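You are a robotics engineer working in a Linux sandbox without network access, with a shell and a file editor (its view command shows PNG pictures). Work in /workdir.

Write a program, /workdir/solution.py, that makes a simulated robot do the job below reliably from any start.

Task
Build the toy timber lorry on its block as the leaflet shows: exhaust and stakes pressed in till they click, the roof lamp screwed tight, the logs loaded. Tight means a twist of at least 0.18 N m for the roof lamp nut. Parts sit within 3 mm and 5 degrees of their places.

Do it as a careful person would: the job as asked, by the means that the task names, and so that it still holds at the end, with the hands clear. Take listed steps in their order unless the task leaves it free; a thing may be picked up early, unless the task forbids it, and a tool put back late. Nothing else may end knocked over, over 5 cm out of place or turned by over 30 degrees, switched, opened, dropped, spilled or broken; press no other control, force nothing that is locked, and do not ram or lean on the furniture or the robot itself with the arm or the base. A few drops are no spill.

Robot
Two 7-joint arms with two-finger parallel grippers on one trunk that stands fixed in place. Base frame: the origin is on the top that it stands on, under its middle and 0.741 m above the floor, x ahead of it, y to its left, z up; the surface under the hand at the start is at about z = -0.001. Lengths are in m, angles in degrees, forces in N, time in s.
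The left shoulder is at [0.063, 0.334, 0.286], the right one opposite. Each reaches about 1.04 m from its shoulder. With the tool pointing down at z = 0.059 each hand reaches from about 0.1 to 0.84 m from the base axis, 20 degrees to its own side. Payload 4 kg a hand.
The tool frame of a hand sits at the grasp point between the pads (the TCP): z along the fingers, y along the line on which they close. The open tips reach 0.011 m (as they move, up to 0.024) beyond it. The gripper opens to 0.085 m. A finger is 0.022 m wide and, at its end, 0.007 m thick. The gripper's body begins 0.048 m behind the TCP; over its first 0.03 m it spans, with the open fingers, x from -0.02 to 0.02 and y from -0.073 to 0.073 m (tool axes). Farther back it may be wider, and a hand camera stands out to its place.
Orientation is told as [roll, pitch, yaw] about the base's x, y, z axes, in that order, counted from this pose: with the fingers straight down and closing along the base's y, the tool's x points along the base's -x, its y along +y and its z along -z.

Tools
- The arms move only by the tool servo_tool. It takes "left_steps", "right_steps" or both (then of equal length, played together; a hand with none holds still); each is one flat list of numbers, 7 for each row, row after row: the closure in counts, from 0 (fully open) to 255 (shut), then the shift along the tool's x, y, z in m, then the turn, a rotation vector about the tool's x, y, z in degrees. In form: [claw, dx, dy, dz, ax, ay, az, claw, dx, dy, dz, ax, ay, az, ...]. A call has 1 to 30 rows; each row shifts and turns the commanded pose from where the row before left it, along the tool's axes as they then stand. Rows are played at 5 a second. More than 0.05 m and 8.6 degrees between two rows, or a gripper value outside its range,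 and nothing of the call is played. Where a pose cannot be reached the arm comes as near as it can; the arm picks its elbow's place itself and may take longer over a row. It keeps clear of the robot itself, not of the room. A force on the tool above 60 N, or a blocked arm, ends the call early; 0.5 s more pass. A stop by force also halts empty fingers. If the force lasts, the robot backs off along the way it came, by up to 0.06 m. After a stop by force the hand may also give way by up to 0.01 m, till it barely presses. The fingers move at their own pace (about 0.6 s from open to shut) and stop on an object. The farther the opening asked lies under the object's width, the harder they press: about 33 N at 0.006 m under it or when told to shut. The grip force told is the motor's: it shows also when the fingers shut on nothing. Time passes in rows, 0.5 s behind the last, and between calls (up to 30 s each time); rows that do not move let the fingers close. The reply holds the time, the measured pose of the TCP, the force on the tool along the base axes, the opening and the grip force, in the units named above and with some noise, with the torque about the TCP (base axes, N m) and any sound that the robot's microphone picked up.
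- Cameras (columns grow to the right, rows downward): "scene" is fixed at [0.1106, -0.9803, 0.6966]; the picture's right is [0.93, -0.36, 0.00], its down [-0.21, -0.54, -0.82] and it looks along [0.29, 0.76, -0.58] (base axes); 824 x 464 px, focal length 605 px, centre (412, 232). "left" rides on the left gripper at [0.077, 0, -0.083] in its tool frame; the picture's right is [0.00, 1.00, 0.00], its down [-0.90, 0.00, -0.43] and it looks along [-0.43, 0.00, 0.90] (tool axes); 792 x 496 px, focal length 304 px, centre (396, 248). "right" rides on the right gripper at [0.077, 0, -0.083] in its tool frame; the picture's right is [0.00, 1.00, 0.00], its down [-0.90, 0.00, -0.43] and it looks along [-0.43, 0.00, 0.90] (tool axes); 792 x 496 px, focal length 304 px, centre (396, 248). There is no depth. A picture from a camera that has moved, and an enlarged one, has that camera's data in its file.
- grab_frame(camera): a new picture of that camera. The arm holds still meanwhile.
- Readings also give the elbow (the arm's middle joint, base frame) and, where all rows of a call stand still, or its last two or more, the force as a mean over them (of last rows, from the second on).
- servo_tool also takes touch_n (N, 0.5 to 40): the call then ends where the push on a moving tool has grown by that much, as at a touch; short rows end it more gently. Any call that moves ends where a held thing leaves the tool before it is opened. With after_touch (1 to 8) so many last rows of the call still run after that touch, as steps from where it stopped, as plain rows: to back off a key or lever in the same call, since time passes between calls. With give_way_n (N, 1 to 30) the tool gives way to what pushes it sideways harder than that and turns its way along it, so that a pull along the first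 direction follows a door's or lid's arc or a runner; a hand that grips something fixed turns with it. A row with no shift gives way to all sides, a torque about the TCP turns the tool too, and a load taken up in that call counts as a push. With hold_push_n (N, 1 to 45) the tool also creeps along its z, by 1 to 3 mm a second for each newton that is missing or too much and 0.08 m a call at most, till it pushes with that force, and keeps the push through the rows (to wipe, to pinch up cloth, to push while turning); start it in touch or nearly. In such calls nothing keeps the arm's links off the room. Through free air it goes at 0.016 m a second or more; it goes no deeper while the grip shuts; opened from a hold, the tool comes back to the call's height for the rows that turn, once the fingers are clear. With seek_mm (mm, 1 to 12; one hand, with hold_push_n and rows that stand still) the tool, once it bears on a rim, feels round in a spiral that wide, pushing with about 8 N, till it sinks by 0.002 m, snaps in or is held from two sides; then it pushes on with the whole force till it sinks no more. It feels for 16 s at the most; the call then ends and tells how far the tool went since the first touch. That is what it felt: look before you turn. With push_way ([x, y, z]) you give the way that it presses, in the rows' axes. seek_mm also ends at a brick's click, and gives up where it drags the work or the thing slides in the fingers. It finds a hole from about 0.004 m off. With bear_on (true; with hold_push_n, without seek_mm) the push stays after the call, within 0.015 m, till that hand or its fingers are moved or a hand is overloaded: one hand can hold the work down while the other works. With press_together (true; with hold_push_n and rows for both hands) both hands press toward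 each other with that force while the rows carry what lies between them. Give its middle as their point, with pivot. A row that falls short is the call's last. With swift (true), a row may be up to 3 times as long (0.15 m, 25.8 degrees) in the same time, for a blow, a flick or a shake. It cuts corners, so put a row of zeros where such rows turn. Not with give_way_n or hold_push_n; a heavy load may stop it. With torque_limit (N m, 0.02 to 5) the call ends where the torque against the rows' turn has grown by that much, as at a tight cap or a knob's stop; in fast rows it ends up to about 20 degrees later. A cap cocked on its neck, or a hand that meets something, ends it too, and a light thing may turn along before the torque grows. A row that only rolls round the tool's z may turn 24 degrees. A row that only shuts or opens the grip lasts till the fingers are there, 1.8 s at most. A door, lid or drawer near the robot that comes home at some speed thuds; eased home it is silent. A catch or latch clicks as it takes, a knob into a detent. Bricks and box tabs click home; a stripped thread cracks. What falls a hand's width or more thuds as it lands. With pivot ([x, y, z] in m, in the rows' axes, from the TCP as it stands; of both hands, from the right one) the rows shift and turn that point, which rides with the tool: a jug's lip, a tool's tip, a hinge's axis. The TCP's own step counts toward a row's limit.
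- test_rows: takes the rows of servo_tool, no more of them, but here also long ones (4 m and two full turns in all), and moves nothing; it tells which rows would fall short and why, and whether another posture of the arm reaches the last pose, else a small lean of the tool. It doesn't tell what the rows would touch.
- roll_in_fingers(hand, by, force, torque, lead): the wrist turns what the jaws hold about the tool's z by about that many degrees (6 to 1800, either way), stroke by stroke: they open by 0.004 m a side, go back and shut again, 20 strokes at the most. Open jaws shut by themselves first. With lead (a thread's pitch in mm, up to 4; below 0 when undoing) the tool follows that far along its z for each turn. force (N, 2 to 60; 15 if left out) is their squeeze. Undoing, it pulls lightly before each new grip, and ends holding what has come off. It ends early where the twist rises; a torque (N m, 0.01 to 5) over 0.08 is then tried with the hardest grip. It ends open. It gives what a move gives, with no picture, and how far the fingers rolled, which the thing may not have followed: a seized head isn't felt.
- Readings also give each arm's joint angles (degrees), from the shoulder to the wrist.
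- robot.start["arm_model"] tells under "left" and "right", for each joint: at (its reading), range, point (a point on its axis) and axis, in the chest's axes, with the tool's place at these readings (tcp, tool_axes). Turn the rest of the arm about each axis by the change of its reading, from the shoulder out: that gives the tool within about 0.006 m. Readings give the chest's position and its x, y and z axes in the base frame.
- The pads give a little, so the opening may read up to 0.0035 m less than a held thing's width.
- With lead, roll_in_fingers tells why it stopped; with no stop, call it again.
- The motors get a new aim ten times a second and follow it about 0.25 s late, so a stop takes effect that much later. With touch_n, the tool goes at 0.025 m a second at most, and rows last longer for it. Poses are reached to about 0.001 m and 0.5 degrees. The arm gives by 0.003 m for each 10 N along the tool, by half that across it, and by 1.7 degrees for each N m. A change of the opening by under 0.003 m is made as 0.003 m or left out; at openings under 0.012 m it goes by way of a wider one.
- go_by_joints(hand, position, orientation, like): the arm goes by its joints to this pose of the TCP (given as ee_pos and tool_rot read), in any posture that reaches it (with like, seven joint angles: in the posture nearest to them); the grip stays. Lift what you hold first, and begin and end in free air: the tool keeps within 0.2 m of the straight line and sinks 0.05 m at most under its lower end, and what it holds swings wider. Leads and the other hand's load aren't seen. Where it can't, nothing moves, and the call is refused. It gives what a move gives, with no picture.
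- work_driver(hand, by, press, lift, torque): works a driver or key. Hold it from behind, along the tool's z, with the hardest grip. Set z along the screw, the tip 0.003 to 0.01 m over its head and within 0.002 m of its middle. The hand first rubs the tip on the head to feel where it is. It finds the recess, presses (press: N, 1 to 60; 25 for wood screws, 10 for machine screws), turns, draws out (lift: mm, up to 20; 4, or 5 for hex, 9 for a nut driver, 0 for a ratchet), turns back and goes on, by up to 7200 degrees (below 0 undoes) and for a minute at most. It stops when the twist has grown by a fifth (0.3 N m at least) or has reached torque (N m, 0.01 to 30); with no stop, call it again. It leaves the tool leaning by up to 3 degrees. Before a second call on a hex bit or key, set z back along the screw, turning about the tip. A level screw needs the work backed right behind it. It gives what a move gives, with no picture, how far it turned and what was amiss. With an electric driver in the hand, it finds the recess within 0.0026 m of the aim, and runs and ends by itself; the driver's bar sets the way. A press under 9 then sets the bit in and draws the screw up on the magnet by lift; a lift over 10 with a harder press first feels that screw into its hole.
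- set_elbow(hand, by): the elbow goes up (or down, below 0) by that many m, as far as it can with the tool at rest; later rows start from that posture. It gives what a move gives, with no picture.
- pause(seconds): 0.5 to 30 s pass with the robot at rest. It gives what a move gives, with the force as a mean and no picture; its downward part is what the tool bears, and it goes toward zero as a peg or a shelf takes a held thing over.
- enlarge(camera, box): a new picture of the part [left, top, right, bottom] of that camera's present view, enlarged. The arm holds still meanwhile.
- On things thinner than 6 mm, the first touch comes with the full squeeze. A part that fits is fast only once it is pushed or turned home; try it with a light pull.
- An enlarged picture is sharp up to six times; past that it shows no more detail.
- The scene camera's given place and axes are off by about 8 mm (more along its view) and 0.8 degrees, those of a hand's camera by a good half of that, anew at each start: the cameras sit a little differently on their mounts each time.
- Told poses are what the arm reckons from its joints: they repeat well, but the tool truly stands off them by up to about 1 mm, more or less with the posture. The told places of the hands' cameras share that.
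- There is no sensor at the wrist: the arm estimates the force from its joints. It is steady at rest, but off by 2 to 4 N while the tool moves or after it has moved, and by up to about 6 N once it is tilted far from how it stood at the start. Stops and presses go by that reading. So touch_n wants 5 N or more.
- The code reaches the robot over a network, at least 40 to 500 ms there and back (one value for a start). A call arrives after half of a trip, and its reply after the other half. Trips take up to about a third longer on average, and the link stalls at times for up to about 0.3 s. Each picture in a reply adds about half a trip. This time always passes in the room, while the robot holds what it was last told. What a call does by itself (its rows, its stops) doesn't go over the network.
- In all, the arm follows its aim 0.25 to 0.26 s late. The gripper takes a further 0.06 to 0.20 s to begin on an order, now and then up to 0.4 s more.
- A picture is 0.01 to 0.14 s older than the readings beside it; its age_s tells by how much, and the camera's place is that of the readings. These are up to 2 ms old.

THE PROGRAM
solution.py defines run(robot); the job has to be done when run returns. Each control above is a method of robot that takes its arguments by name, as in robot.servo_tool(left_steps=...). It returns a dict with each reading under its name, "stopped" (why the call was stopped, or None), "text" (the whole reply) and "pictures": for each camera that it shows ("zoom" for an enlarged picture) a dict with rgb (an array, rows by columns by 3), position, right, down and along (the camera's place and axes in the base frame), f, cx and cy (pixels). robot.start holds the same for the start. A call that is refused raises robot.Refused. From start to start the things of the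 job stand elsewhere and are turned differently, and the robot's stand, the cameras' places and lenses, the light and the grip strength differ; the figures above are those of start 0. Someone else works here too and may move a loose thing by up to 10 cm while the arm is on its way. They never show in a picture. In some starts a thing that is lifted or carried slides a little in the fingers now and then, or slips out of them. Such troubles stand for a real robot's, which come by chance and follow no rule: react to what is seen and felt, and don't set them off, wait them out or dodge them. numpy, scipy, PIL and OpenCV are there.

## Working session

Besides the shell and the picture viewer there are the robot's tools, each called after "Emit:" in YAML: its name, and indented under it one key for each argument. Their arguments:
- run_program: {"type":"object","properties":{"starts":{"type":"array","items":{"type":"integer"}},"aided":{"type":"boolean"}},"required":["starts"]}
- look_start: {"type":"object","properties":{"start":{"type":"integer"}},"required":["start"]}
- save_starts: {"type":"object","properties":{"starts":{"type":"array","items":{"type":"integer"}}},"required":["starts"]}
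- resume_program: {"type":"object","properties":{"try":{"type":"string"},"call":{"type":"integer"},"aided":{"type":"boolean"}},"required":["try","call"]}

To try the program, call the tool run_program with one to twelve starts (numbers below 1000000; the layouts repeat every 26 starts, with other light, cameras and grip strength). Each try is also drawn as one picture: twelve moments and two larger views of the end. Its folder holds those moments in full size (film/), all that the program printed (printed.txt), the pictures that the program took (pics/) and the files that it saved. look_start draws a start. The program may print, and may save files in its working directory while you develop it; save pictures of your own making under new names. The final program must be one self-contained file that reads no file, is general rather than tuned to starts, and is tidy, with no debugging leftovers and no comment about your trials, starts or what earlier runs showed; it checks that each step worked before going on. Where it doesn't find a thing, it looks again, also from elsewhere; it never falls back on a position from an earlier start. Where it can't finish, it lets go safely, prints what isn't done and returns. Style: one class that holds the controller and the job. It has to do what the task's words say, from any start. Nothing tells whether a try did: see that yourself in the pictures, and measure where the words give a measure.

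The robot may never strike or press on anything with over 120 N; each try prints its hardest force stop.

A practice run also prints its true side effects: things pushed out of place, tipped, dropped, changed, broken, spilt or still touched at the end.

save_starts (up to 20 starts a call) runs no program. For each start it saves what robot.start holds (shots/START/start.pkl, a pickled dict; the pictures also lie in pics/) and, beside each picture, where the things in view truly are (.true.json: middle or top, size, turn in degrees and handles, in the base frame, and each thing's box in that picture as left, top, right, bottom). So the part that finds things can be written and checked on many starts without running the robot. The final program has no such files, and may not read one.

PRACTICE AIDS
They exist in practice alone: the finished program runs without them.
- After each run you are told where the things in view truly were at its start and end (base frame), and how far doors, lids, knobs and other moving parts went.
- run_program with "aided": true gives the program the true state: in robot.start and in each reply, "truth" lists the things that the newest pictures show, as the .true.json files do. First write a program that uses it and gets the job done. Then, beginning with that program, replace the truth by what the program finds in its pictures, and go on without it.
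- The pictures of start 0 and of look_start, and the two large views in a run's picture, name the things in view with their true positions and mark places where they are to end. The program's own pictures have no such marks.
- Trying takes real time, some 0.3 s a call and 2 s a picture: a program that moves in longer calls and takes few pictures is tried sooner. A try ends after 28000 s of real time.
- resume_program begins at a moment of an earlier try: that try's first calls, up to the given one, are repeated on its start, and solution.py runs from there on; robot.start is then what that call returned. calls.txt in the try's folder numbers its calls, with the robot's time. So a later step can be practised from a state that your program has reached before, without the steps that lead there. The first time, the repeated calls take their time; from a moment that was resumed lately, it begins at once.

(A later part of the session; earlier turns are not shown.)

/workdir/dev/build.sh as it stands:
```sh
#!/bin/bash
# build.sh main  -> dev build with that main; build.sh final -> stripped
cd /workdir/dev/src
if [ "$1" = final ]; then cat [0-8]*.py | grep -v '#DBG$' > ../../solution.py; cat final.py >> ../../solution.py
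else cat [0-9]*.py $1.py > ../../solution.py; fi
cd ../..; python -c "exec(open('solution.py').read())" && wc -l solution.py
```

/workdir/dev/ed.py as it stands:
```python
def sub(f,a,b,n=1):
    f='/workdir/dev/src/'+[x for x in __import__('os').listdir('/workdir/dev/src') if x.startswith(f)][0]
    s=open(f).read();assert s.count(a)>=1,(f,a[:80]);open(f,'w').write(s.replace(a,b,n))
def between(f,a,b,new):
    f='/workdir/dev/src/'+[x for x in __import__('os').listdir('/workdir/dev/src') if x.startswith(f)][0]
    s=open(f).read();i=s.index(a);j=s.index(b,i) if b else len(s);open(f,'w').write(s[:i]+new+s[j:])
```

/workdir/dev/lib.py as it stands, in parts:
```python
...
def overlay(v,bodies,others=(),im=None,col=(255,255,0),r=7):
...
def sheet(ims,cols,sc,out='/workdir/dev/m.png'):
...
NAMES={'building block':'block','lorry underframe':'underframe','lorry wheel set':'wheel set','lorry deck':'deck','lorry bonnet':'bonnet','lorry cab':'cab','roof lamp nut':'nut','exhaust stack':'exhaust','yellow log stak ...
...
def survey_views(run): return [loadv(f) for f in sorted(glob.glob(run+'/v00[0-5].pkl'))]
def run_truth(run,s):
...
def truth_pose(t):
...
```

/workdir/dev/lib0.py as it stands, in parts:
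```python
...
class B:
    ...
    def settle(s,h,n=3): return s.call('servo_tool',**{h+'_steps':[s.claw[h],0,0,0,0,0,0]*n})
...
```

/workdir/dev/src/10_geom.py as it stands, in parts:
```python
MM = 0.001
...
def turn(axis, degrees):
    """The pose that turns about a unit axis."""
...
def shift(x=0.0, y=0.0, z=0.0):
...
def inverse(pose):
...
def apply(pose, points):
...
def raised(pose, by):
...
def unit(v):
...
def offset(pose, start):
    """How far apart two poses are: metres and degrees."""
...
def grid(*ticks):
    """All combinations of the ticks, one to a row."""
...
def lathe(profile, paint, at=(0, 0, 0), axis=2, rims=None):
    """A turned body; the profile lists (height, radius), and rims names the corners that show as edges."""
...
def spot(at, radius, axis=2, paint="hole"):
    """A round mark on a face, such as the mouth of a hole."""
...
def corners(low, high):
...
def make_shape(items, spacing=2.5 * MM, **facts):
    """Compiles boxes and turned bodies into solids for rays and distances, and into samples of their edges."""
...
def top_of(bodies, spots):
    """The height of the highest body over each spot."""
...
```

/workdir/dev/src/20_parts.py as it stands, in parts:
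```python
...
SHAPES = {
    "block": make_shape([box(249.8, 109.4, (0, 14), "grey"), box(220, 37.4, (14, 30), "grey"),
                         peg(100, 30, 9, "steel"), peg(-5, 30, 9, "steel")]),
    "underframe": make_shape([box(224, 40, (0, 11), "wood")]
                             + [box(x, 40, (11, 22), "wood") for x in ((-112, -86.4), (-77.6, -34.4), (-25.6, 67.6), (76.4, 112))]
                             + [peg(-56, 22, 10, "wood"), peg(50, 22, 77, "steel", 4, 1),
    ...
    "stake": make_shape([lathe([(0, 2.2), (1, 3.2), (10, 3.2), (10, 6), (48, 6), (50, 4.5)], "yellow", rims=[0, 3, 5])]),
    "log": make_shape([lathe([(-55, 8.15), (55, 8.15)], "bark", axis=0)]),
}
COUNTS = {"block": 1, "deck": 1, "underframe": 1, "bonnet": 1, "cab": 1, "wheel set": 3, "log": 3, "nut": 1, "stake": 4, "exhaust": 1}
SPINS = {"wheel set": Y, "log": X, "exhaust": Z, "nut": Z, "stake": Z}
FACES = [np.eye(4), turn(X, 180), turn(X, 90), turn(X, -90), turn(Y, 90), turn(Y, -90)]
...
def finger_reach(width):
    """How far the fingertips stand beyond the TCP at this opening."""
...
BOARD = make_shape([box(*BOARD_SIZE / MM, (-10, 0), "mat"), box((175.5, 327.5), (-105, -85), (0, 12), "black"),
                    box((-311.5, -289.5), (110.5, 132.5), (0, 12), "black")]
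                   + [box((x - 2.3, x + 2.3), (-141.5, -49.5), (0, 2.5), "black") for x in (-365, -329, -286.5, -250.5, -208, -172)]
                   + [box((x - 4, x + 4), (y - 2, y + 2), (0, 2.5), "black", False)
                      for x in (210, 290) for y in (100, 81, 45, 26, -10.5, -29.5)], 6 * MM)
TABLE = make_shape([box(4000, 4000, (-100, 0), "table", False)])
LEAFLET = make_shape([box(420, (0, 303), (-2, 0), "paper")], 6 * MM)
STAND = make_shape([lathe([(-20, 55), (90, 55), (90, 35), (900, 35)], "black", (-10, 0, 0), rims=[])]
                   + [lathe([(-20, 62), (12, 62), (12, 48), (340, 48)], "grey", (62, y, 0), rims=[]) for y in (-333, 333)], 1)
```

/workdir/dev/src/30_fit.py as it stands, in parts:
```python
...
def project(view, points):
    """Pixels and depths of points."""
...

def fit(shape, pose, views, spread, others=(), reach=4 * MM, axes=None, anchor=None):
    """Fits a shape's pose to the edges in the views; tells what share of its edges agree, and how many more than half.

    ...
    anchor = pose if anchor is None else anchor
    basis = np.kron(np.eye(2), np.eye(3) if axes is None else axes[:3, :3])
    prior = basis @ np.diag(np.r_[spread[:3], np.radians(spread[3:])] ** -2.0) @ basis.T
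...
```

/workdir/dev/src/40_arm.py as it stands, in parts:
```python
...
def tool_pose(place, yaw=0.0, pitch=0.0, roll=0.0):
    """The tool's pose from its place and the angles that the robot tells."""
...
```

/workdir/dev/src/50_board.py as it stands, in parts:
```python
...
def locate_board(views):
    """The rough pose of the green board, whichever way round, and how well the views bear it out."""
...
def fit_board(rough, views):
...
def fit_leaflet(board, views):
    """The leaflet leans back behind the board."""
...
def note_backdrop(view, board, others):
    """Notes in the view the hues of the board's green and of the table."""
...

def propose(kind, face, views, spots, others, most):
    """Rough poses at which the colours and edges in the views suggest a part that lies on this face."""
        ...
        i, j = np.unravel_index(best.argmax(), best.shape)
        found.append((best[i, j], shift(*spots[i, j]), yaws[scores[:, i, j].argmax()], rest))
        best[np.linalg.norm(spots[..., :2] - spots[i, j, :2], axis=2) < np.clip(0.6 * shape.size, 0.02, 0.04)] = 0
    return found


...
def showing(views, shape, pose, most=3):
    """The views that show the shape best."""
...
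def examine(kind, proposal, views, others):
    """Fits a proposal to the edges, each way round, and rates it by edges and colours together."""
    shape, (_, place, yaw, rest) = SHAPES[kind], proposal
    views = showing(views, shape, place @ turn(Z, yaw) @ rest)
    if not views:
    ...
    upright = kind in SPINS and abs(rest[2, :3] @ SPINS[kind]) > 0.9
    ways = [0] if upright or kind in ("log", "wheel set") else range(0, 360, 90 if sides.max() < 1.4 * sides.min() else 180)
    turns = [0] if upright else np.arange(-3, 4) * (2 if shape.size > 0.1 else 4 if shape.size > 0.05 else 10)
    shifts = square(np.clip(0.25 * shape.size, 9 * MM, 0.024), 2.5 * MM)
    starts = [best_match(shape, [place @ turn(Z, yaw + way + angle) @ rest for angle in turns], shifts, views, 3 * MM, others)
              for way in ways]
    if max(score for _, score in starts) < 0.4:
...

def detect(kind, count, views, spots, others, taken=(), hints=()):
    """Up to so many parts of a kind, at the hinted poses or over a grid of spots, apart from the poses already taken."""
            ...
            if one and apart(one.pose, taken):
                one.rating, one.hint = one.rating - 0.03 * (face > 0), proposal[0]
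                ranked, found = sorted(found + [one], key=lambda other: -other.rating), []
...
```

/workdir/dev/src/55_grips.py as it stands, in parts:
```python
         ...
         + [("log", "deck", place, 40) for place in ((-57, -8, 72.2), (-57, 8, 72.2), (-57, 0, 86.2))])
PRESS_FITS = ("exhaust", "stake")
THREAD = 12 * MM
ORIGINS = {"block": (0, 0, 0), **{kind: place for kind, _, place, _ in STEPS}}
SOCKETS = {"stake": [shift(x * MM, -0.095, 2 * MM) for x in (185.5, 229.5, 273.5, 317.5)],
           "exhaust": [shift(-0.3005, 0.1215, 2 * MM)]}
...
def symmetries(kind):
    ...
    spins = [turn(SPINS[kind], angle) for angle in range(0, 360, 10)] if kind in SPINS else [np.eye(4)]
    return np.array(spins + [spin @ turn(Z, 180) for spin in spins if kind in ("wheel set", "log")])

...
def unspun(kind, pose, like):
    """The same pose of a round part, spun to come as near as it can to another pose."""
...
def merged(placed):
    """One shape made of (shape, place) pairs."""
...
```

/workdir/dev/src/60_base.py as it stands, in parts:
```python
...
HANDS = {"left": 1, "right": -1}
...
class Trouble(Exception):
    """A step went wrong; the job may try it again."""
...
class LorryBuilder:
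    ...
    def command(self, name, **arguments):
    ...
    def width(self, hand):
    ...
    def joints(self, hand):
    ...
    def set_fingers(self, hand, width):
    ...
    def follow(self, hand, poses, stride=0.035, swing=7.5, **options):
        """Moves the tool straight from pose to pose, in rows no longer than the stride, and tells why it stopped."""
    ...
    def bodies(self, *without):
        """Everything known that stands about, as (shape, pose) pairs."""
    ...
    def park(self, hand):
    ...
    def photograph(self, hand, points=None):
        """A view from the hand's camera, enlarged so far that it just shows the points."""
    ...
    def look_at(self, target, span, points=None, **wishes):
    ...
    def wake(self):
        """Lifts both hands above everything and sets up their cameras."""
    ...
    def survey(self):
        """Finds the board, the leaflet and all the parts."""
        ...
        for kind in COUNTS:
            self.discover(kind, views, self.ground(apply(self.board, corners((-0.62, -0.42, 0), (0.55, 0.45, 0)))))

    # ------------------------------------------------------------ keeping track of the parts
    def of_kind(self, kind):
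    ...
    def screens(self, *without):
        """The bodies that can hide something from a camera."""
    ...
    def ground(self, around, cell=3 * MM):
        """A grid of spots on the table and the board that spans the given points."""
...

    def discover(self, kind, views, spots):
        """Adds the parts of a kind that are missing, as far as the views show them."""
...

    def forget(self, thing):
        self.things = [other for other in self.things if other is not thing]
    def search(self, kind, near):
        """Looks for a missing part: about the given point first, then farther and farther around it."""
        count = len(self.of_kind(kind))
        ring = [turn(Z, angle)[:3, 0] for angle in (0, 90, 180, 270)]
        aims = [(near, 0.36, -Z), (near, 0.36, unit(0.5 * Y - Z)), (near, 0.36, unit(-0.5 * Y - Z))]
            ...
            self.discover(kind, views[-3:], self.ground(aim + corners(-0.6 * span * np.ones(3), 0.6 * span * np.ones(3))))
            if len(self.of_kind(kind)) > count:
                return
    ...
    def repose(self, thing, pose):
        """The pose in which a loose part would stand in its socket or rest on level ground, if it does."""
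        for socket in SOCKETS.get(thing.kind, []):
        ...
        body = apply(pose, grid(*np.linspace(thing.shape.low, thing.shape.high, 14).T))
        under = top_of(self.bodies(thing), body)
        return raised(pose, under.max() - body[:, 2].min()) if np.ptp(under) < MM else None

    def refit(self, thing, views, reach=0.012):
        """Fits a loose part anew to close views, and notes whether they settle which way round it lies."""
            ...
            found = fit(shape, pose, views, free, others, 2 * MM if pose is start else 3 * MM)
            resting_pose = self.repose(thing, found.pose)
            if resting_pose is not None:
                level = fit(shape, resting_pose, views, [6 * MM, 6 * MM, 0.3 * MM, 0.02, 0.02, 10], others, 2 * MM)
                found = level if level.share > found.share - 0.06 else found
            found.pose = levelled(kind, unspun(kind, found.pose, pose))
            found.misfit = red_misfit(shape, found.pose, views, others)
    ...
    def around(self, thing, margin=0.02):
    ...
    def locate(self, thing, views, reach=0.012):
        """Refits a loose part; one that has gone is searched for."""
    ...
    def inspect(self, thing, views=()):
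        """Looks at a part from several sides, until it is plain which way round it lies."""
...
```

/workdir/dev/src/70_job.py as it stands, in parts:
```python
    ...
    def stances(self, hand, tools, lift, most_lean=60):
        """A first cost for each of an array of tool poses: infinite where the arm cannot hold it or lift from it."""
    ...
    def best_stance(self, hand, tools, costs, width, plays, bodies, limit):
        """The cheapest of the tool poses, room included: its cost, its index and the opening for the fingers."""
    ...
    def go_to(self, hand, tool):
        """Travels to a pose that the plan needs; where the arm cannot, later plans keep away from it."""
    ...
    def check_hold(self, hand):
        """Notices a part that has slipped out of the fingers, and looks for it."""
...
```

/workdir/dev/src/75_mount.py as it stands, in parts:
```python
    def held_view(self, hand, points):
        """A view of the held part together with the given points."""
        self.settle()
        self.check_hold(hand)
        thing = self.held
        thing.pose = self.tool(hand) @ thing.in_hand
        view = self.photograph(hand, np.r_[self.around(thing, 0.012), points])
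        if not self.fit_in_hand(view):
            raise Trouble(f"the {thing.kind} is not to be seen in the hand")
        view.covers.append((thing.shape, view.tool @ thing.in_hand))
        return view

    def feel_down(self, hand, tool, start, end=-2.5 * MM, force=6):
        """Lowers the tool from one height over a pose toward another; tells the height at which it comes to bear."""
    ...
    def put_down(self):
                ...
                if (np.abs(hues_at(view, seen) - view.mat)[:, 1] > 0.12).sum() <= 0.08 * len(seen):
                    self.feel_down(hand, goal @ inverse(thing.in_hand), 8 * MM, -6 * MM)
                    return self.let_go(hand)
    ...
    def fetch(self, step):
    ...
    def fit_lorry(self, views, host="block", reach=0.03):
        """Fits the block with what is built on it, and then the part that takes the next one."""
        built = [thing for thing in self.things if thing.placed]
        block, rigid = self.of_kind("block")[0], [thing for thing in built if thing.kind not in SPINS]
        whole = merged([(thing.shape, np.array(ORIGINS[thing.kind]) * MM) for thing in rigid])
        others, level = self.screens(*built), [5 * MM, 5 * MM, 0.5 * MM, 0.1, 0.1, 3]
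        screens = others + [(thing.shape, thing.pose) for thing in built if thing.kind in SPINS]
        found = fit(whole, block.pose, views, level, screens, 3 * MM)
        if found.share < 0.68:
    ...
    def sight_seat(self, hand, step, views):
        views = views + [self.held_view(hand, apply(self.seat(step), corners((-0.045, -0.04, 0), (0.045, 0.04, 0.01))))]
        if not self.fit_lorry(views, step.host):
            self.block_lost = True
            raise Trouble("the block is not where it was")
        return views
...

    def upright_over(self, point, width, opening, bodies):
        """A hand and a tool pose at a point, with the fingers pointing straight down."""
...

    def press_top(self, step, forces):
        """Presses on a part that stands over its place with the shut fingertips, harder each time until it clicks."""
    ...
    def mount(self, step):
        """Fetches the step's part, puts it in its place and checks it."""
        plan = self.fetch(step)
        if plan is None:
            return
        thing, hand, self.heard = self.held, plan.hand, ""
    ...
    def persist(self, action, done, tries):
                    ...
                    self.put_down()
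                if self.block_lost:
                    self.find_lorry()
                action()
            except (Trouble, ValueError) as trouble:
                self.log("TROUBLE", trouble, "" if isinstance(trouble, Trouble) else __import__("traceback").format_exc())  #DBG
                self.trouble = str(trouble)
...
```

```bash
cd /workdir/dev; cp -r src src_020; cat > /tmp/e.py <<'E'
from ed import *
sub('20','''make_shape([lathe([(-55, 8.15), (55, 8.15)], "bark", axis=0)])''','''make_shape([lathe([(-55, 7.2), (-54.3, 8.1), (54.3, 8.1), (55, 7.2)], "bark", axis=0, rims=[0, 3])])''')
between('30','def fit(shape','    basis = np.kron','''def fit(shape, pose, views, spread, others=(), reach=4 * MM, axes=None):
    """Fits a shape's pose to the edges in the views; tells what share of its edges agree, and how many more than half.

    spread is how far the pose may change: three shifts (m) and three turns (degrees) in the given axes.
    A log is also tried slid along itself, since its end shows two like edges close together.
    """
    slides = (0, -3 * MM, 3 * MM) if shape is SHAPES["log"] else (0,)
    return max((fit_from(shape, pose @ shift(slide), views, spread, others, reach, axes) for slide in slides),
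               key=lambda found: found.support)


def fit_from(shape, anchor, views, spread, others, reach, axes):
    pose = anchor
''')
between('60','    def discover(','    def forget(','''    def discover(self, kind, views, spots, sure=np.inf):
        """Adds the missing parts of a kind that the views show; a find that is not sure must stand a close look."""
        seen, hints = [thing.pose for thing in self.of_kind(kind)], [self.board @ socket for socket in SOCKETS.get(kind, [])]
        for _ in range(2):
            finds = detect(kind, self.missing(kind), views, spots, self.screens(), seen, hints) if self.missing(kind) else []
            seen += [one.pose for one in finds]
            if all([self.adopt(kind, one.pose, one.rating > sure) for one in finds]):
                break

    def missing(self, kind):
        return COUNTS[kind] - len(self.of_kind(kind))

    def adopt(self, kind, pose, sure):
        thing = SimpleNamespace(kind=kind, shape=SHAPES[kind], pose=pose, placed=False, clear=False, tries=0)
        self.things.append(thing)
        self.log("found", kind, pp(pose), sure, self.error(thing))  #DBG
        try:
            sure = sure or self.refit(thing, [self.look_at(apply(pose, thing.shape.heart), 0.2 + thing.shape.size,
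                                                           self.around(thing), way=unit(0.3 * pose[:3, 1] * (1, 1, 0) - Z))])
        except Trouble:
            sure = False
        if not sure:
            self.forget(thing)
        return sure

''')
sub('60','''(0.55, 0.45, 0)))))
''','''(0.55, 0.45, 0)))), 0.95)
''')
sub('60','''        count = len(self.of_kind(kind))
        ring''','''        missing = self.missing(kind)
        ring''')
sub('60','''            if len(self.of_kind(kind)) > count:''','''            if self.missing(kind) < missing:''')
sub('50','one.rating - 0.03 * (face > 0)','one.rating - (0.15 if shape.size > 0.1 else 0.03) * (face > 0)')
sub('60','''"""The pose in which a loose part would stand in its socket or rest on level ground, if it does."""''','''"""The nearest pose in which a loose part would stand in its socket or rest on level ground."""''')
sub('60','''        under = top_of(self.bodies(thing), body)
        return raised(pose, under.max() - body[:, 2].min()) if np.ptp(under) < MM else None
''','''        return raised(pose, np.median(top_of(self.bodies(thing), body)) - body[:, 2].min())
''')
sub('60','''            resting_pose = self.repose(thing, found.pose)
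            if resting_pose is not None:
                level = fit(shape, resting_pose, views, [6 * MM, 6 * MM, 0.3 * MM, 0.02, 0.02, 10], others, 2 * MM)
                found = level if level.share > found.share - 0.06 else found
''','''            level = fit(shape, self.repose(thing, found.pose), views, [6 * MM, 6 * MM, 0.3 * MM, 0.02, 0.02, 10], others, 2 * MM)
            found = level if level.share > found.share - self.evenness(thing, level.pose) else found
''')
E
PYTHONPATH=. python /tmp/e.py; sed -n '/def repose/,/def around/p' src/60_base.py | head -30
```

```text
    def repose(self, thing, pose):
        """The nearest pose in which a loose part would stand in its socket or rest on level ground."""
        for socket in SOCKETS.get(thing.kind, []):
            if offset(pose, self.board @ socket)[0] < 8 * MM and pose[2, 2] > 0.95:
                return shift(*pose[:2, 3], (self.board @ socket)[2, 3])
        pose = levelled(thing.kind, pose)
        up = np.abs(pose[2, :3]).argmax()
        axis = np.cross(pose[:3, up] * np.sign(pose[2, up]), Z)
        heart = apply(pose, thing.shape.heart)
        pose = shift(*heart) @ turn(unit(axis), np.degrees(np.arcsin(np.linalg.norm(axis)))) @ shift(*-heart) @ pose
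        body = apply(pose, grid(*np.linspace(thing.shape.low, thing.shape.high, 14).T))
        return raised(pose, np.median(top_of(self.bodies(thing), body)) - body[:, 2].min())

    def refit(self, thing, views, reach=0.012):
        """Fits a loose part anew to close views, and notes whether they settle which way round it lies."""
        kind, shape, others, fits = thing.kind, thing.shape, self.screens(thing), []
        heart, free = apply(thing.pose, shape.heart), [6 * MM] * 3 + [10] * 3
        poses = [shift(*heart) @ turn(Z, angle * min(0.1 / shape.size, 4)) @ shift(*-heart) @ thing.pose for angle in range(-2, 3)]
        start = best_match(shape, poses, square(reach, 1.5 * MM, np.arange(-2, 3) * reach / 3), views, 2 * MM, others)[0]
        start = levelled(kind, unspun(kind, fit(shape, start, views, free, others, 3 * MM).pose, thing.pose))
        for pose in [start] if thing.clear else look_alikes(kind, start):
            found = fit(shape, pose, views, free, others, 2 * MM if pose is start else 3 * MM)
            level = fit(shape, self.repose(thing, found.pose), views, [6 * MM, 6 * MM, 0.3 * MM, 0.02, 0.02, 10], others, 2 * MM)
            found = level if level.share > found.share - self.evenness(thing, level.pose) else found
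            found.pose = levelled(kind, unspun(kind, found.pose, pose))
            found.misfit = red_misfit(shape, found.pose, views, others)
            fits.append(found)
        best, *rivals = sorted(fits, key=lambda found: found.misfit / 2 - found.support)
        colour = colouring(shape, best.pose, views, others)
        self.log("refit", kind, pp(best.pose), "share %.2f colour %.2f" % (best.share, colour), [(round(f.support), round(f.misfit)) for f in [best] + rivals[:4]], self.error(thing, best.pose))  #DBG
```

```bash
cd /workdir/dev; cat > /tmp/e.py <<'E'
from ed import *
sub('60','self.evenness(thing, level.pose)','0.06')
between('75','    def held_view(','    def feel_down(','''    def held_view(self, hand, points):
        """A view of the held part together with the given points."""
        self.settle()
        self.check_hold(hand)
        thing = self.held
        thing.pose = self.tool(hand) @ thing.in_hand
        view = self.photograph(hand, np.r_[self.around(thing, 0.012), points])
        thing.clear = self.fit_in_hand(view)
        view.covers.append((thing.shape, view.tool @ thing.in_hand))
        return view

''')
sub('75','''        if not self.fit_lorry(views, step.host):
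            self.block_lost = True
''','''        if not self.held.clear:
            raise Trouble(f"the {step.kind} is not to be seen in the hand")
        if not self.fit_lorry(views, step.host):
            self.block_lost = True
''')
sub('75','self.feel_down(hand, goal @ inverse(thing.in_hand), 8 * MM, -6 * MM)','self.feel_down(hand, goal @ inverse(thing.in_hand), 8 * MM if thing.clear else 0.045, -6 * MM)')
sub('75','''        built = [thing for thing in self.things if thing.placed]
        block, rigid = self.of_kind("block")[0], [thing for thing in built if thing.kind not in SPINS]
        whole = merged([(thing.shape, np.array(ORIGINS[thing.kind]) * MM) for thing in rigid])
        others, level = self.screens(*built), [5 * MM, 5 * MM, 0.5 * MM, 0.1, 0.1, 3]
        screens = others + [(thing.shape, thing.pose) for thing in built if thing.kind in SPINS]
''','''        built, block = [thing for thing in self.things if thing.placed], self.of_kind("block")[0]
        whole = merged([(block.shape, np.zeros(3))] + [(step.part.shape, step.place) for step in self.steps
                                                       if step.part and step.kind not in LOOSE_FITS])
        others, level = self.screens(*built), [5 * MM, 5 * MM, 0.5 * MM, 0.1, 0.1, 3]
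        screens = others + [(thing.shape, thing.pose) for thing in built if thing.kind in LOOSE_FITS]
''')
sub('55','''PRESS_FITS = ("exhaust", "stake")
THREAD = 12 * MM
''','''PRESS_FITS, LOOSE_FITS = ("exhaust", "stake"), ("wheel set", "log")
THREAD, PITCH, TWIST = 12 * MM, 1.5 * MM, 0.26
''')
sub('55','if kind in ("wheel set", "log")])','if kind in LOOSE_FITS])')
sub('50','upright or kind in ("log", "wheel set")','upright or kind in LOOSE_FITS')
between('75','    def upright_over(','    def press_top(','')
between('75','    def press_top(',None,'''    def press_top(self, thing):
        """Presses on a part that stands in its hole with the shut fingertips, harder each time until it clicks."""
        top = apply(thing.pose, thing.shape.high * Z) + finger_reach(0) * Z
        hand, tools = thing.hand, np.array([tool_pose(top, yaw) for yaw in range(0, 360, 10)])
        costs = self.stances(hand, tools, 0.04) + np.abs(tools - self.tool(hand)).sum(axis=(1, 2)) / 4
        _, i, _ = self.best_stance(hand, tools, costs, 0, (0,), self.bodies(thing), np.inf)
        if i is None:
            return
        self.go_to(hand, raised(tools[i], 0.035))
        self.set_fingers(hand, 0)
        if self.feel_down(hand, tools[i], 0.015, -7 * MM) > -4 * MM:
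            for force in (25, 35, 45):
                if not self.clicked():
                    self.follow(hand, [self.aims[hand]] * 8, hold_push_n=force)
                    self.log("  press", force, pp(inverse(tools[i]) @ self.tool(hand)), self.reading[hand + "_contact_force"], self.heard)  #DBG
        self.follow(hand, [raised(tools[i], 0.05)], 0.01)
        self.set_fingers(hand, 0.05)

    def screw_down(self, hand):
        """Turns the nut, which stands on the bolt's tip, until it has twice withstood the twist; tells whether it did."""
        thing, self.held = self.held, None
        start, turned, stops = self.tool(hand), 0.0, 0
        for _ in range(10):
            reply = self.command("roll_in_fingers", hand=hand, by=90 if stops else 720, force=20, torque=TWIST, lead=PITCH / MM)
            self.log("ROLL", pp(inverse(start) @ self.tool(hand)), self.width(hand), self.joints(hand)[6], [l for l in reply["text"].splitlines() if not l.startswith(("left", "right", "chest"))], list(reply)[-8:])  #DBG
            turned += abs(reply.get("fingers rolled", 0))
            stops = stops + 1 if "twist" in (reply["stopped"] or "") else 0
            if stops == 2 or "nothing" in (reply["stopped"] or ""):
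                break
            self.set_fingers(hand, thing.width + 9 * MM)
            sunk = min(turned / 360 * PITCH, 8 * MM)
            self.follow(hand, [raised(unspun("nut", start, self.tool(hand)), -sunk)], 2 * MM)
        thing.in_hand = inverse(self.tool(hand)) @ raised(start, -8 * MM) @ thing.in_hand
        self.held = thing
        return stops == 2

    def sits(self, step, thing, views):
        """Whether the views show the part at the step's place."""
        seat = self.seat(step)
        found = fit(thing.shape, seat, views, [2 * MM, 2 * MM, 0.7 * MM, 2, 2, 2], self.screens(thing), 3 * MM)
        pose = unspun(thing.kind, found.pose, seat)
        self.log("SITS", thing.kind, pp(inverse(seat) @ pose), "%.2f" % found.share)  #DBG
        return found.share > (0.45 if thing.kind == "log" else 0.55) and all(np.less(offset(pose, seat), (2.6 * MM, 4)))

    def confirm(self, step, thing):
        """Checks by sight that a part is at its place: from where the hand is, and in doubt from both sides."""
        self.settle()
        if not self.sits(step, thing, [self.photograph(thing.hand, self.around(thing, 0.03))]):
            views = self.lorry_views(0.28)
            if not (self.fit_lorry(views, step.host) and self.sits(step, thing, views)):
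                self.locate(thing, views, 0.02)
                raise Trouble(f"the {thing.kind} has not stayed at its place")

    def mount(self, step):
        """Fetches the step's part, puts it in its place and checks it."""
        plan = self.fetch(step)
        if plan is None:
            return
        thing, hand, self.heard, step.doubt = self.held, plan.hand, "", None
        tool = self.insert(hand, step, inverse(self.seat(step)) @ plan.goal)
        if step.kind in PRESS_FITS:
            self.push_in(hand, tool)
        elif step.kind == "nut" and not self.screw_down(hand):
            step.doubt = "it did not get tight"
        self.let_go(hand)
        thing.pose, thing.tries = self.seat(step), -1
        if step.kind in PRESS_FITS and not self.clicked():
            self.press_top(thing)
            step.doubt = None if self.clicked() else "it did not click"
        if step.kind not in PRESS_FITS or step.doubt:
            self.confirm(step, thing)
        step.part, thing.placed = thing, True

    # ------------------------------------------------------------ the job

    def persist(self, action, done, tries):
        """Repeats an action, with the hands emptied first, until it is done."""
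        for _ in range(tries):
            if done():
                break
            try:
                if self.held:
                    self.put_down()
                action()
            except (Trouble, ValueError) as trouble:
                self.log("TROUBLE", trouble, "" if isinstance(trouble, Trouble) else __import__("traceback").format_exc())  #DBG
                self.trouble = str(trouble)
        return done()

    def get_ready(self):
        """Sets up the cameras and finds the block and the parts."""
        self.things = []
        self.wake()
        self.survey()
        for kind in COUNTS:
            self.persist(lambda: self.search(kind, self.board[:3, 3]), lambda: not self.missing(kind), self.missing(kind))
        for block in self.of_kind("block"):
            self.inspect(block)
            block.placed = True

    def build(self):
        if self.persist(self.get_ready, lambda: any(thing.placed for thing in self.things), 3):
            for step in self.steps:
                self.log("=== STEP", step.kind, step.place)  #DBG
                if not self.persist(lambda: self.mount(step), lambda: step.part, 12):
                    step.doubt = self.trouble
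                    break
        self.persist(lambda: [self.park(hand) for hand in HANDS], lambda: len(self.parked) == 2, 4)
        if self.steps[-1].part:  #DBG
            views = self.lorry_views(0.28); self.fit_lorry(views); [self.sits(step, step.part, views) for step in self.steps]; [self.park(hand) for hand in HANDS]  #DBG
        self.report()

    def report(self):
        undone = [f"{step.kind} ({step.doubt})" if step.doubt else step.kind for step in self.steps if step.doubt or not step.part]
        print("Not done: " + ", ".join(undone) if undone else "The lorry is built and loaded.")
''')
sub('75','''        plan = self.fetch(step)
        if plan is None:
''','''        if self.block_lost:
            self.find_lorry()
        plan = self.fetch(step)
        if plan is None:
''')
E
PYTHONPATH=. python /tmp/e.py; cat > src/final.py <<'E'


def run(robot):
    LorryBuilder(robot).build()
E
./build.sh main; python t14.py 020_start4 020_start1 020_start3 020_start7
```

```text
1959 solution.py
4 38s bloc: 0.96,0.92 2s | deck: 0.89,0.19 11s | unde: 0.86,0.58 2s | bonn: 0.84,0.84 BAD(2,91) 1s | cab: 0.65,0.40 BAD(520,93) 10s | whee: 0.79,0.73 0.79,0.74 0.75,0.76 2s | log: 0.89,0.92 0.85,0.94 0.82,0.94 2s | nut: 0.99,0.55 3s | stak: 0.96,0.71 0.94,0.76 0.92,0.53 0.92,0.35 1s | exha: (0.89,0.76)? 1s
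1 22s bloc: 0.96,0.83 2s | deck: 0.93,0.79 2s | unde: 0.89,0.63 2s | bonn: 0.86,0.72 BAD(1,90) 1s | cab: 0.77,0.72 BAD(13,10) 2s | whee: 0.78,0.67 0.77,0.59 0.75,0.67 3s | log: 0.91,0.91 0.90,0.88 0.75,0.87 2s | nut: 0.97,0.53 3s | stak: 0.98,0.86 0.97,0.88 0.96,0.80 0.95,0.69 1s | exha: (0.95,0.69)? 1s
3 21s bloc: 0.92,0.92 2s | deck: 0.94,0.85 3s | unde: 0.86,0.37 2s | bonn: 0.82,0.90 1s | cab: 0.97,0.92 1s | whee: 0.79,0.65 0.75,0.71 0.72,0.61 3s | log: 0.92,0.71 0.89,0.84 0.78,0.81 2s | nut: 0.96,0.20 3s | stak: 0.97,0.75 0.96,0.74 0.95,0.64 0.94,0.30 1s | exha: (0.90,0.79)? 1s
7 22s bloc: 0.96,0.82 2s | deck: 0.85,0.77 3s | unde: 0.87,0.81 2s | bonn: 0.86,0.87 BAD(1,90) 1s | cab: 0.89,0.87 2s | whee: 0.81,0.77 0.80,0.78 0.78,0.75 2s | log: 0.92,0.68 0.87,0.87 0.85,0.87 2s | nut: 0.85,0.54 3s | stak: 0.99,0.56 0.98,0.57 0.98,0.60 0.98,0.61 1s | exha: 0.98,0.90 BAD(7,0) 1s
```

```bash
cd /workdir/dev; cat > t34.py <<'E'
from lib import *
import lib
def setup(run):
    s=int(run.split('start')[1]);run='../runs/'+run
    V=survey_views(run);TT=[truth_pose(t) for t in run_truth(run,s) if t['name'] in NAMES]
    B=fit_board(locate_board(V)[0],V).pose;L=fit_leaflet(B,V).pose
    floor=[(TABLE,raised(B,-.01)),(BOARD,B)];others=[(STAND,np.eye(4)),(LEAFLET,L),(BOARD,B)]
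    for v in V: note_backdrop(v,B,others)
    c=apply(B,corners([-.62,-.42,0],[.55,.45,0]));xs,ys=[np.arange(c[:,i].min(),c[:,i].max(),.003) for i in(0,1)]
    spots=grid(xs,ys,[0]);spots[:,2]=np.minimum(top_of(floor,spots),B[2,3]);spots=spots.reshape(len(xs),len(ys),3)
    return V,TT,spots,others
if __name__=='__main__':
  k=sys.argv[1];sh=SHAPES[k];ims=[]
  for run in sys.argv[2:]:
    V,TT,spots,others=setup(run);T=[T for kk,T in TT if kk==k][0];print(run,pp(T))
    for p in propose(k,FACES[0],V,spots,others,8):
        d=np.linalg.norm(p[1][:2,3]-apply(T,sh.heart)[:2])*1e3
        f=examine(k,p,V,others) if d<60 else None
        print('  %.2f d %.0f yaw %.0f'%(p[0],d,p[2]),(pp(f.pose),round(f.share,2),round(f.colour,2)) if f else '')
        if f:
            for v in showing(V,sh,f.pose)[:2]:
                im=overlay(v,[(sh,f.pose)],r=3);c=project(v,apply(T,sh.heart))[0].astype(int)
                ims.append(cv2.resize(cv2.getRectSubPix(im,(160,160),tuple(map(float,c))),None,fx=2.5,fy=2.5))
  sheet(ims,4,1)
E
python t34.py cab 020_start4 020_start1
```

```text
020_start4 [125. 212.   1.] [  0.   0. 101.]
  0.96 d 252 yaw 135 
  0.67 d 247 yaw 105 
  0.64 d 10 yaw 105 ('[126.6 206.6  -2.4] [  1.4   7.5 -79.3]', np.float64(0.43), np.float64(0.51))
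  0.57 d 24 yaw 90 ('[120.8 209.8  -6.8] [-1.1 10.  98.6]', np.float64(0.45), np.float64(0.73))
  0.40 d 527 yaw 105 
  0.35 d 22 yaw 90 ('[126.4 209.3   1.9] [ -1.1   7.6 100.8]', np.float64(0.59), np.float64(0.73))
  0.31 d 1008 yaw 105 
  0.31 d 273 yaw 150 
020_start1 [358. 448.   1.] [   0.    0. -104.]
  0.84 d 18 yaw 75 ('[361.7 465.4   1.4] [   1.8    9.7 -102.5]', np.float64(0.77), np.float64(0.72))
  0.72 d 280 yaw 165 
  0.70 d 337 yaw 0 
  0.66 d 525 yaw 90 
  0.60 d 379 yaw 0 
  0.59 d 445 yaw 90 
  0.59 d 412 yaw 90 
  0.56 d 13 yaw 75 ('[355.4 436.8   2.8] [-1.9 -0.6 77.8]', np.float64(0.65), np.float64(0.41))
```

View /workdir/dev/m.png

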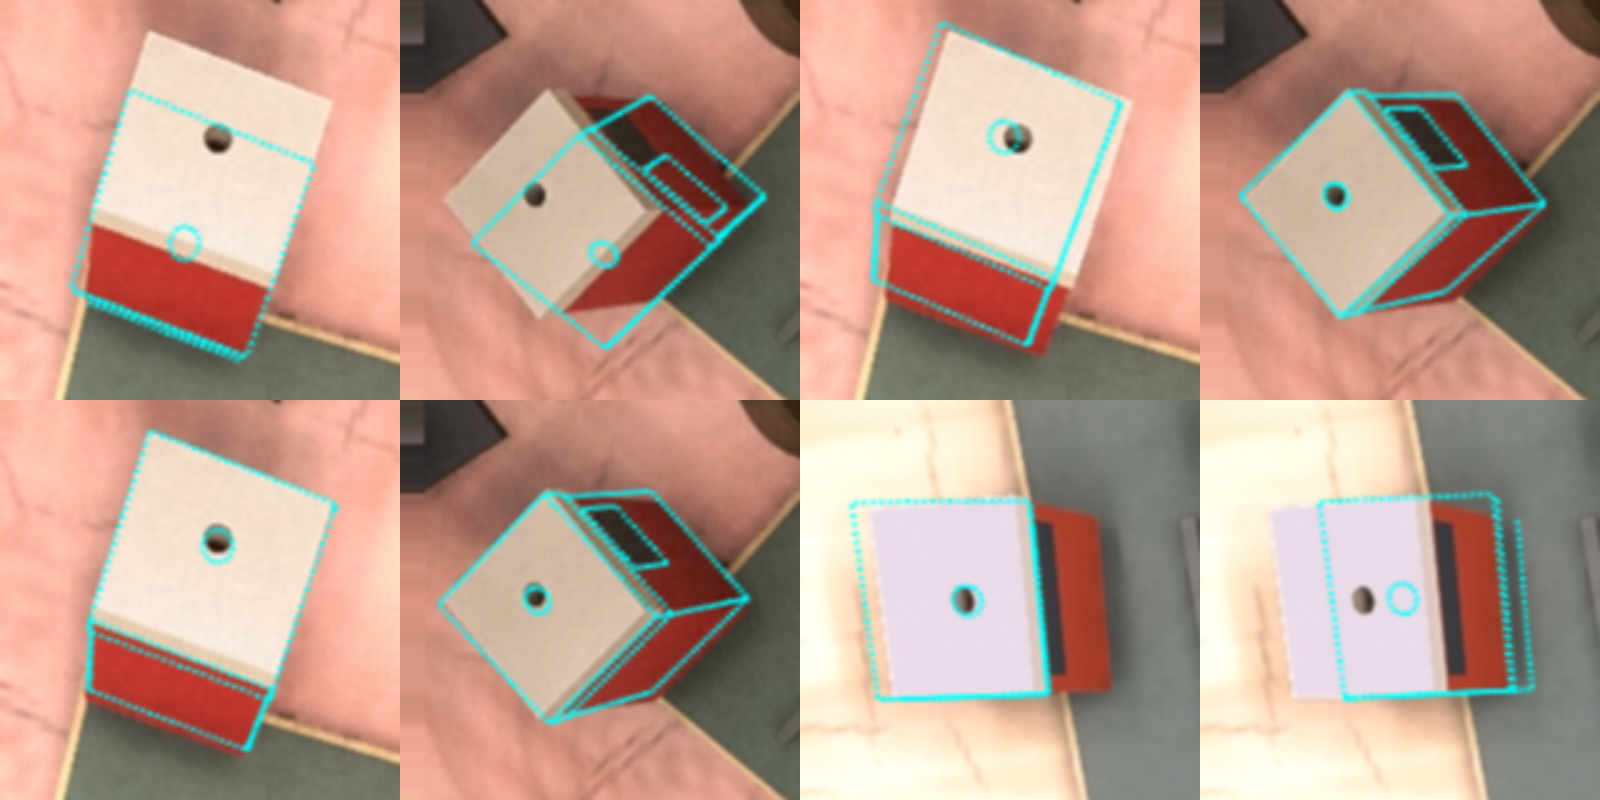

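```bash
cd /workdir/dev; cat > /tmp/e.py <<'E'
from ed import *
sub('50','''def propose(''','''def perches(shape, pose, spots, spot):
    """How a part at a spot may lie: level and, where the ground has a step, leaning on that."""
    near = spots[np.linalg.norm(spots[..., :2] - spot[:2], axis=2) < 0.8 * shape.size + 5 * MM]
    low, step = near[:, 2].min(), np.ptp(near[:, 2])
    if not 5 * MM < step < 0.016:
        return [shift(*spot)]
    uphill = unit((near[:, 2] - near[:, 2].mean()) @ (near - spot) * (1, 1, 0))
    lean = np.degrees(np.arctan2(step, 0.75 * np.ptp(apply(pose, shape.box) @ uphill)))
    height = apply(pose, shape.heart)[2]
    return [shift(*spot), shift(*spot[:2], low + 0.65 * step + height) @ turn(np.cross(uphill, Z), lean) @ shift(z=-height)]


def propose(''')
sub('50','''        found.append((best[i, j], shift(*spots[i, j]), yaws[scores[:, i, j].argmax()], rest))
''','''        yaw = yaws[scores[:, i, j].argmax()]
        found.append((best[i, j], perches(shape, turn(Z, yaw) @ rest, spots, spots[i, j]), yaw, rest))
''')
sub('50','''    shape, (_, place, yaw, rest) = SHAPES[kind], proposal
    views = showing(views, shape, place @ turn(Z, yaw) @ rest)''','''    shape, (_, places, yaw, rest) = SHAPES[kind], proposal
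    views = showing(views, shape, places[0] @ turn(Z, yaw) @ rest)''')
sub('50','''              for way in ways]''','''              for way in ways for place in places]''')
sub('50','np.clip(0.25 * shape.size, 9 * MM, 0.024)','np.clip(0.33 * shape.size, 9 * MM, 0.024)')
E
PYTHONPATH=. python /tmp/e.py; (python t14.py 020_start4 020_start1 020_start3 020_start7 020_start8 020_start9 011_start2 > o1.txt &  python t14.py 011_start5 011_start6 011_start7 011_start8 011_start9 011_start10 011_start11 011_start3 > o2.txt; wait); cat o1.txt o2.txt | sed 's/ [0-9]*s |/ |/g; s/,0\.[0-9]*//g'
```

```text
4 59s bloc: 0.96 | deck: 0.89 | unde: 0.86 | bonn: 0.84 BAD(2,91) | cab: 0.94 | whee: 0.79 0.79 0.75 | log: 0.89 0.85 0.82 | nut: 0.99 | stak: 0.96 0.94 0.92 0.92 | exha: (0.89)? 2s
1 45s bloc: 0.96 | deck: 0.93 | unde: 0.89 | bonn: 0.86 BAD(1,90) | cab: 0.91 BAD(1,19) | whee: 0.78 0.77 0.75 | log: 0.91 0.90 0.75 | nut: 0.97 | stak: 0.98 0.97 0.96 0.95 | exha: (0.95)? 3s
3 43s bloc: 0.92 | deck: 0.94 | unde: 0.86 | bonn: 0.76 BAD(3,91) | cab: 0.97 | whee: 0.79 0.75 0.72 | log: 0.92 0.89 0.78 | nut: 0.96 | stak: 0.97 0.96 0.95 0.94 | exha: (0.90)? 2s
7 41s bloc: 0.96 | deck: 0.85 | unde: 0.87 | bonn: 0.86 BAD(1,90) | cab: 0.89 | whee: 0.81 0.80 0.79 | log: 0.92 0.87 0.85 | nut: 0.85 | stak: 0.99 0.98 0.98 0.98 | exha: 0.98 BAD(7,0) 1s
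8 26s bloc: 0.96 | deck: 0.95 | unde: 0.88 | bonn: 0.86 | cab: 0.89 | whee: 0.82 0.81 0.80 | log: 0.92 0.92 0.85 | nut: 0.94 | stak: 0.98 0.98 0.98 0.97 | exha: (0.90)? 1s
9 25s bloc: 0.97 | deck: 0.94 | unde: 0.83 | bonn: 0.87 | cab: 0.91 | whee: 0.82 0.82 0.80 | log: 0.91 0.90 0.88 | nut: 0.98 | stak: 0.98 0.98 0.97 0.85 | exha: 0.92 1s
2 27s bloc: 0.96 | deck: 0.93 | unde: 0.84 | bonn: 0.90 | cab: 0.86 | whee: 0.81 0.80 0.70 | log: 0.94 0.84 0.77 | nut: 0.95 | stak: 0.98 0.97 0.96 0.92 | exha: (0.90)? 1s
5 58s bloc: 0.97 | deck: 0.96 | unde: 0.82 | bonn: 0.71 | cab: 0.88 | whee: 0.83 0.81 0.76 | log: 0.88 0.88 0.86 | nut: 0.94 BAD(4,28) | stak: 0.97 0.96 0.96 0.96 | exha: (0.91)? 3s
6 43s bloc: 0.97 | deck: 0.87 | unde: 0.86 | bonn: 0.84 | cab: 0.89 | whee: 0.84 0.82 0.80 | log: 0.92 0.91 0.81 | nut: 0.89 BAD(0,91) | stak: 0.96 0.95 0.94 0.94 | exha: 0.91 3s
7 43s bloc: 0.96 | deck: 0.85 | unde: 0.88 | bonn: 0.89 BAD(1,90) | cab: 0.92 | whee: 0.82 0.82 0.77 | log: 0.91 0.87 0.86 | nut: 0.83 | stak: 0.99 0.98 0.98 0.96 | exha: 0.99 BAD(7,0) 2s
8 42s bloc: 0.96 | deck: 0.94 | unde: 0.88 | bonn: 0.84 | cab: 0.89 | whee: 0.81 0.79 0.79 | log: 0.94 0.91 0.84 | nut: 0.94 | stak: 0.99 0.98 0.98 0.97 | exha: (0.90)? 2sTraceback (most recent call last):
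  File "/workdir/dev/t14.py", line 24, in <module>
    for r in sys.argv[1:]: test('../runs/'+r,int(r.split('start')[1]))
                           ~~~~^^^^^^^^^^^^^^^^^^^^^^^^^^^^^^^^^^^^^^^
  File "/workdir/dev/t14.py", line 4, in test
    B=fit_board(locate_board(V)[0],V).pose;L=fit_leaflet(B,V).pose
      ~~~~~~~~~^^^^^^^^^^^^^^^^^^^^^^
  File "<string>", line 651, in fit_board
  File "<string>", line 476, in fit
  File "<string>", line 476, in <genexpr>
  File "<string>", line 493, in fit_from
ValueError: operands could not be broadcast together with shapes (3,) (0,) 
```

```bash
cd /workdir/dev; ./build.sh main
```

```text
1972 solution.py
```

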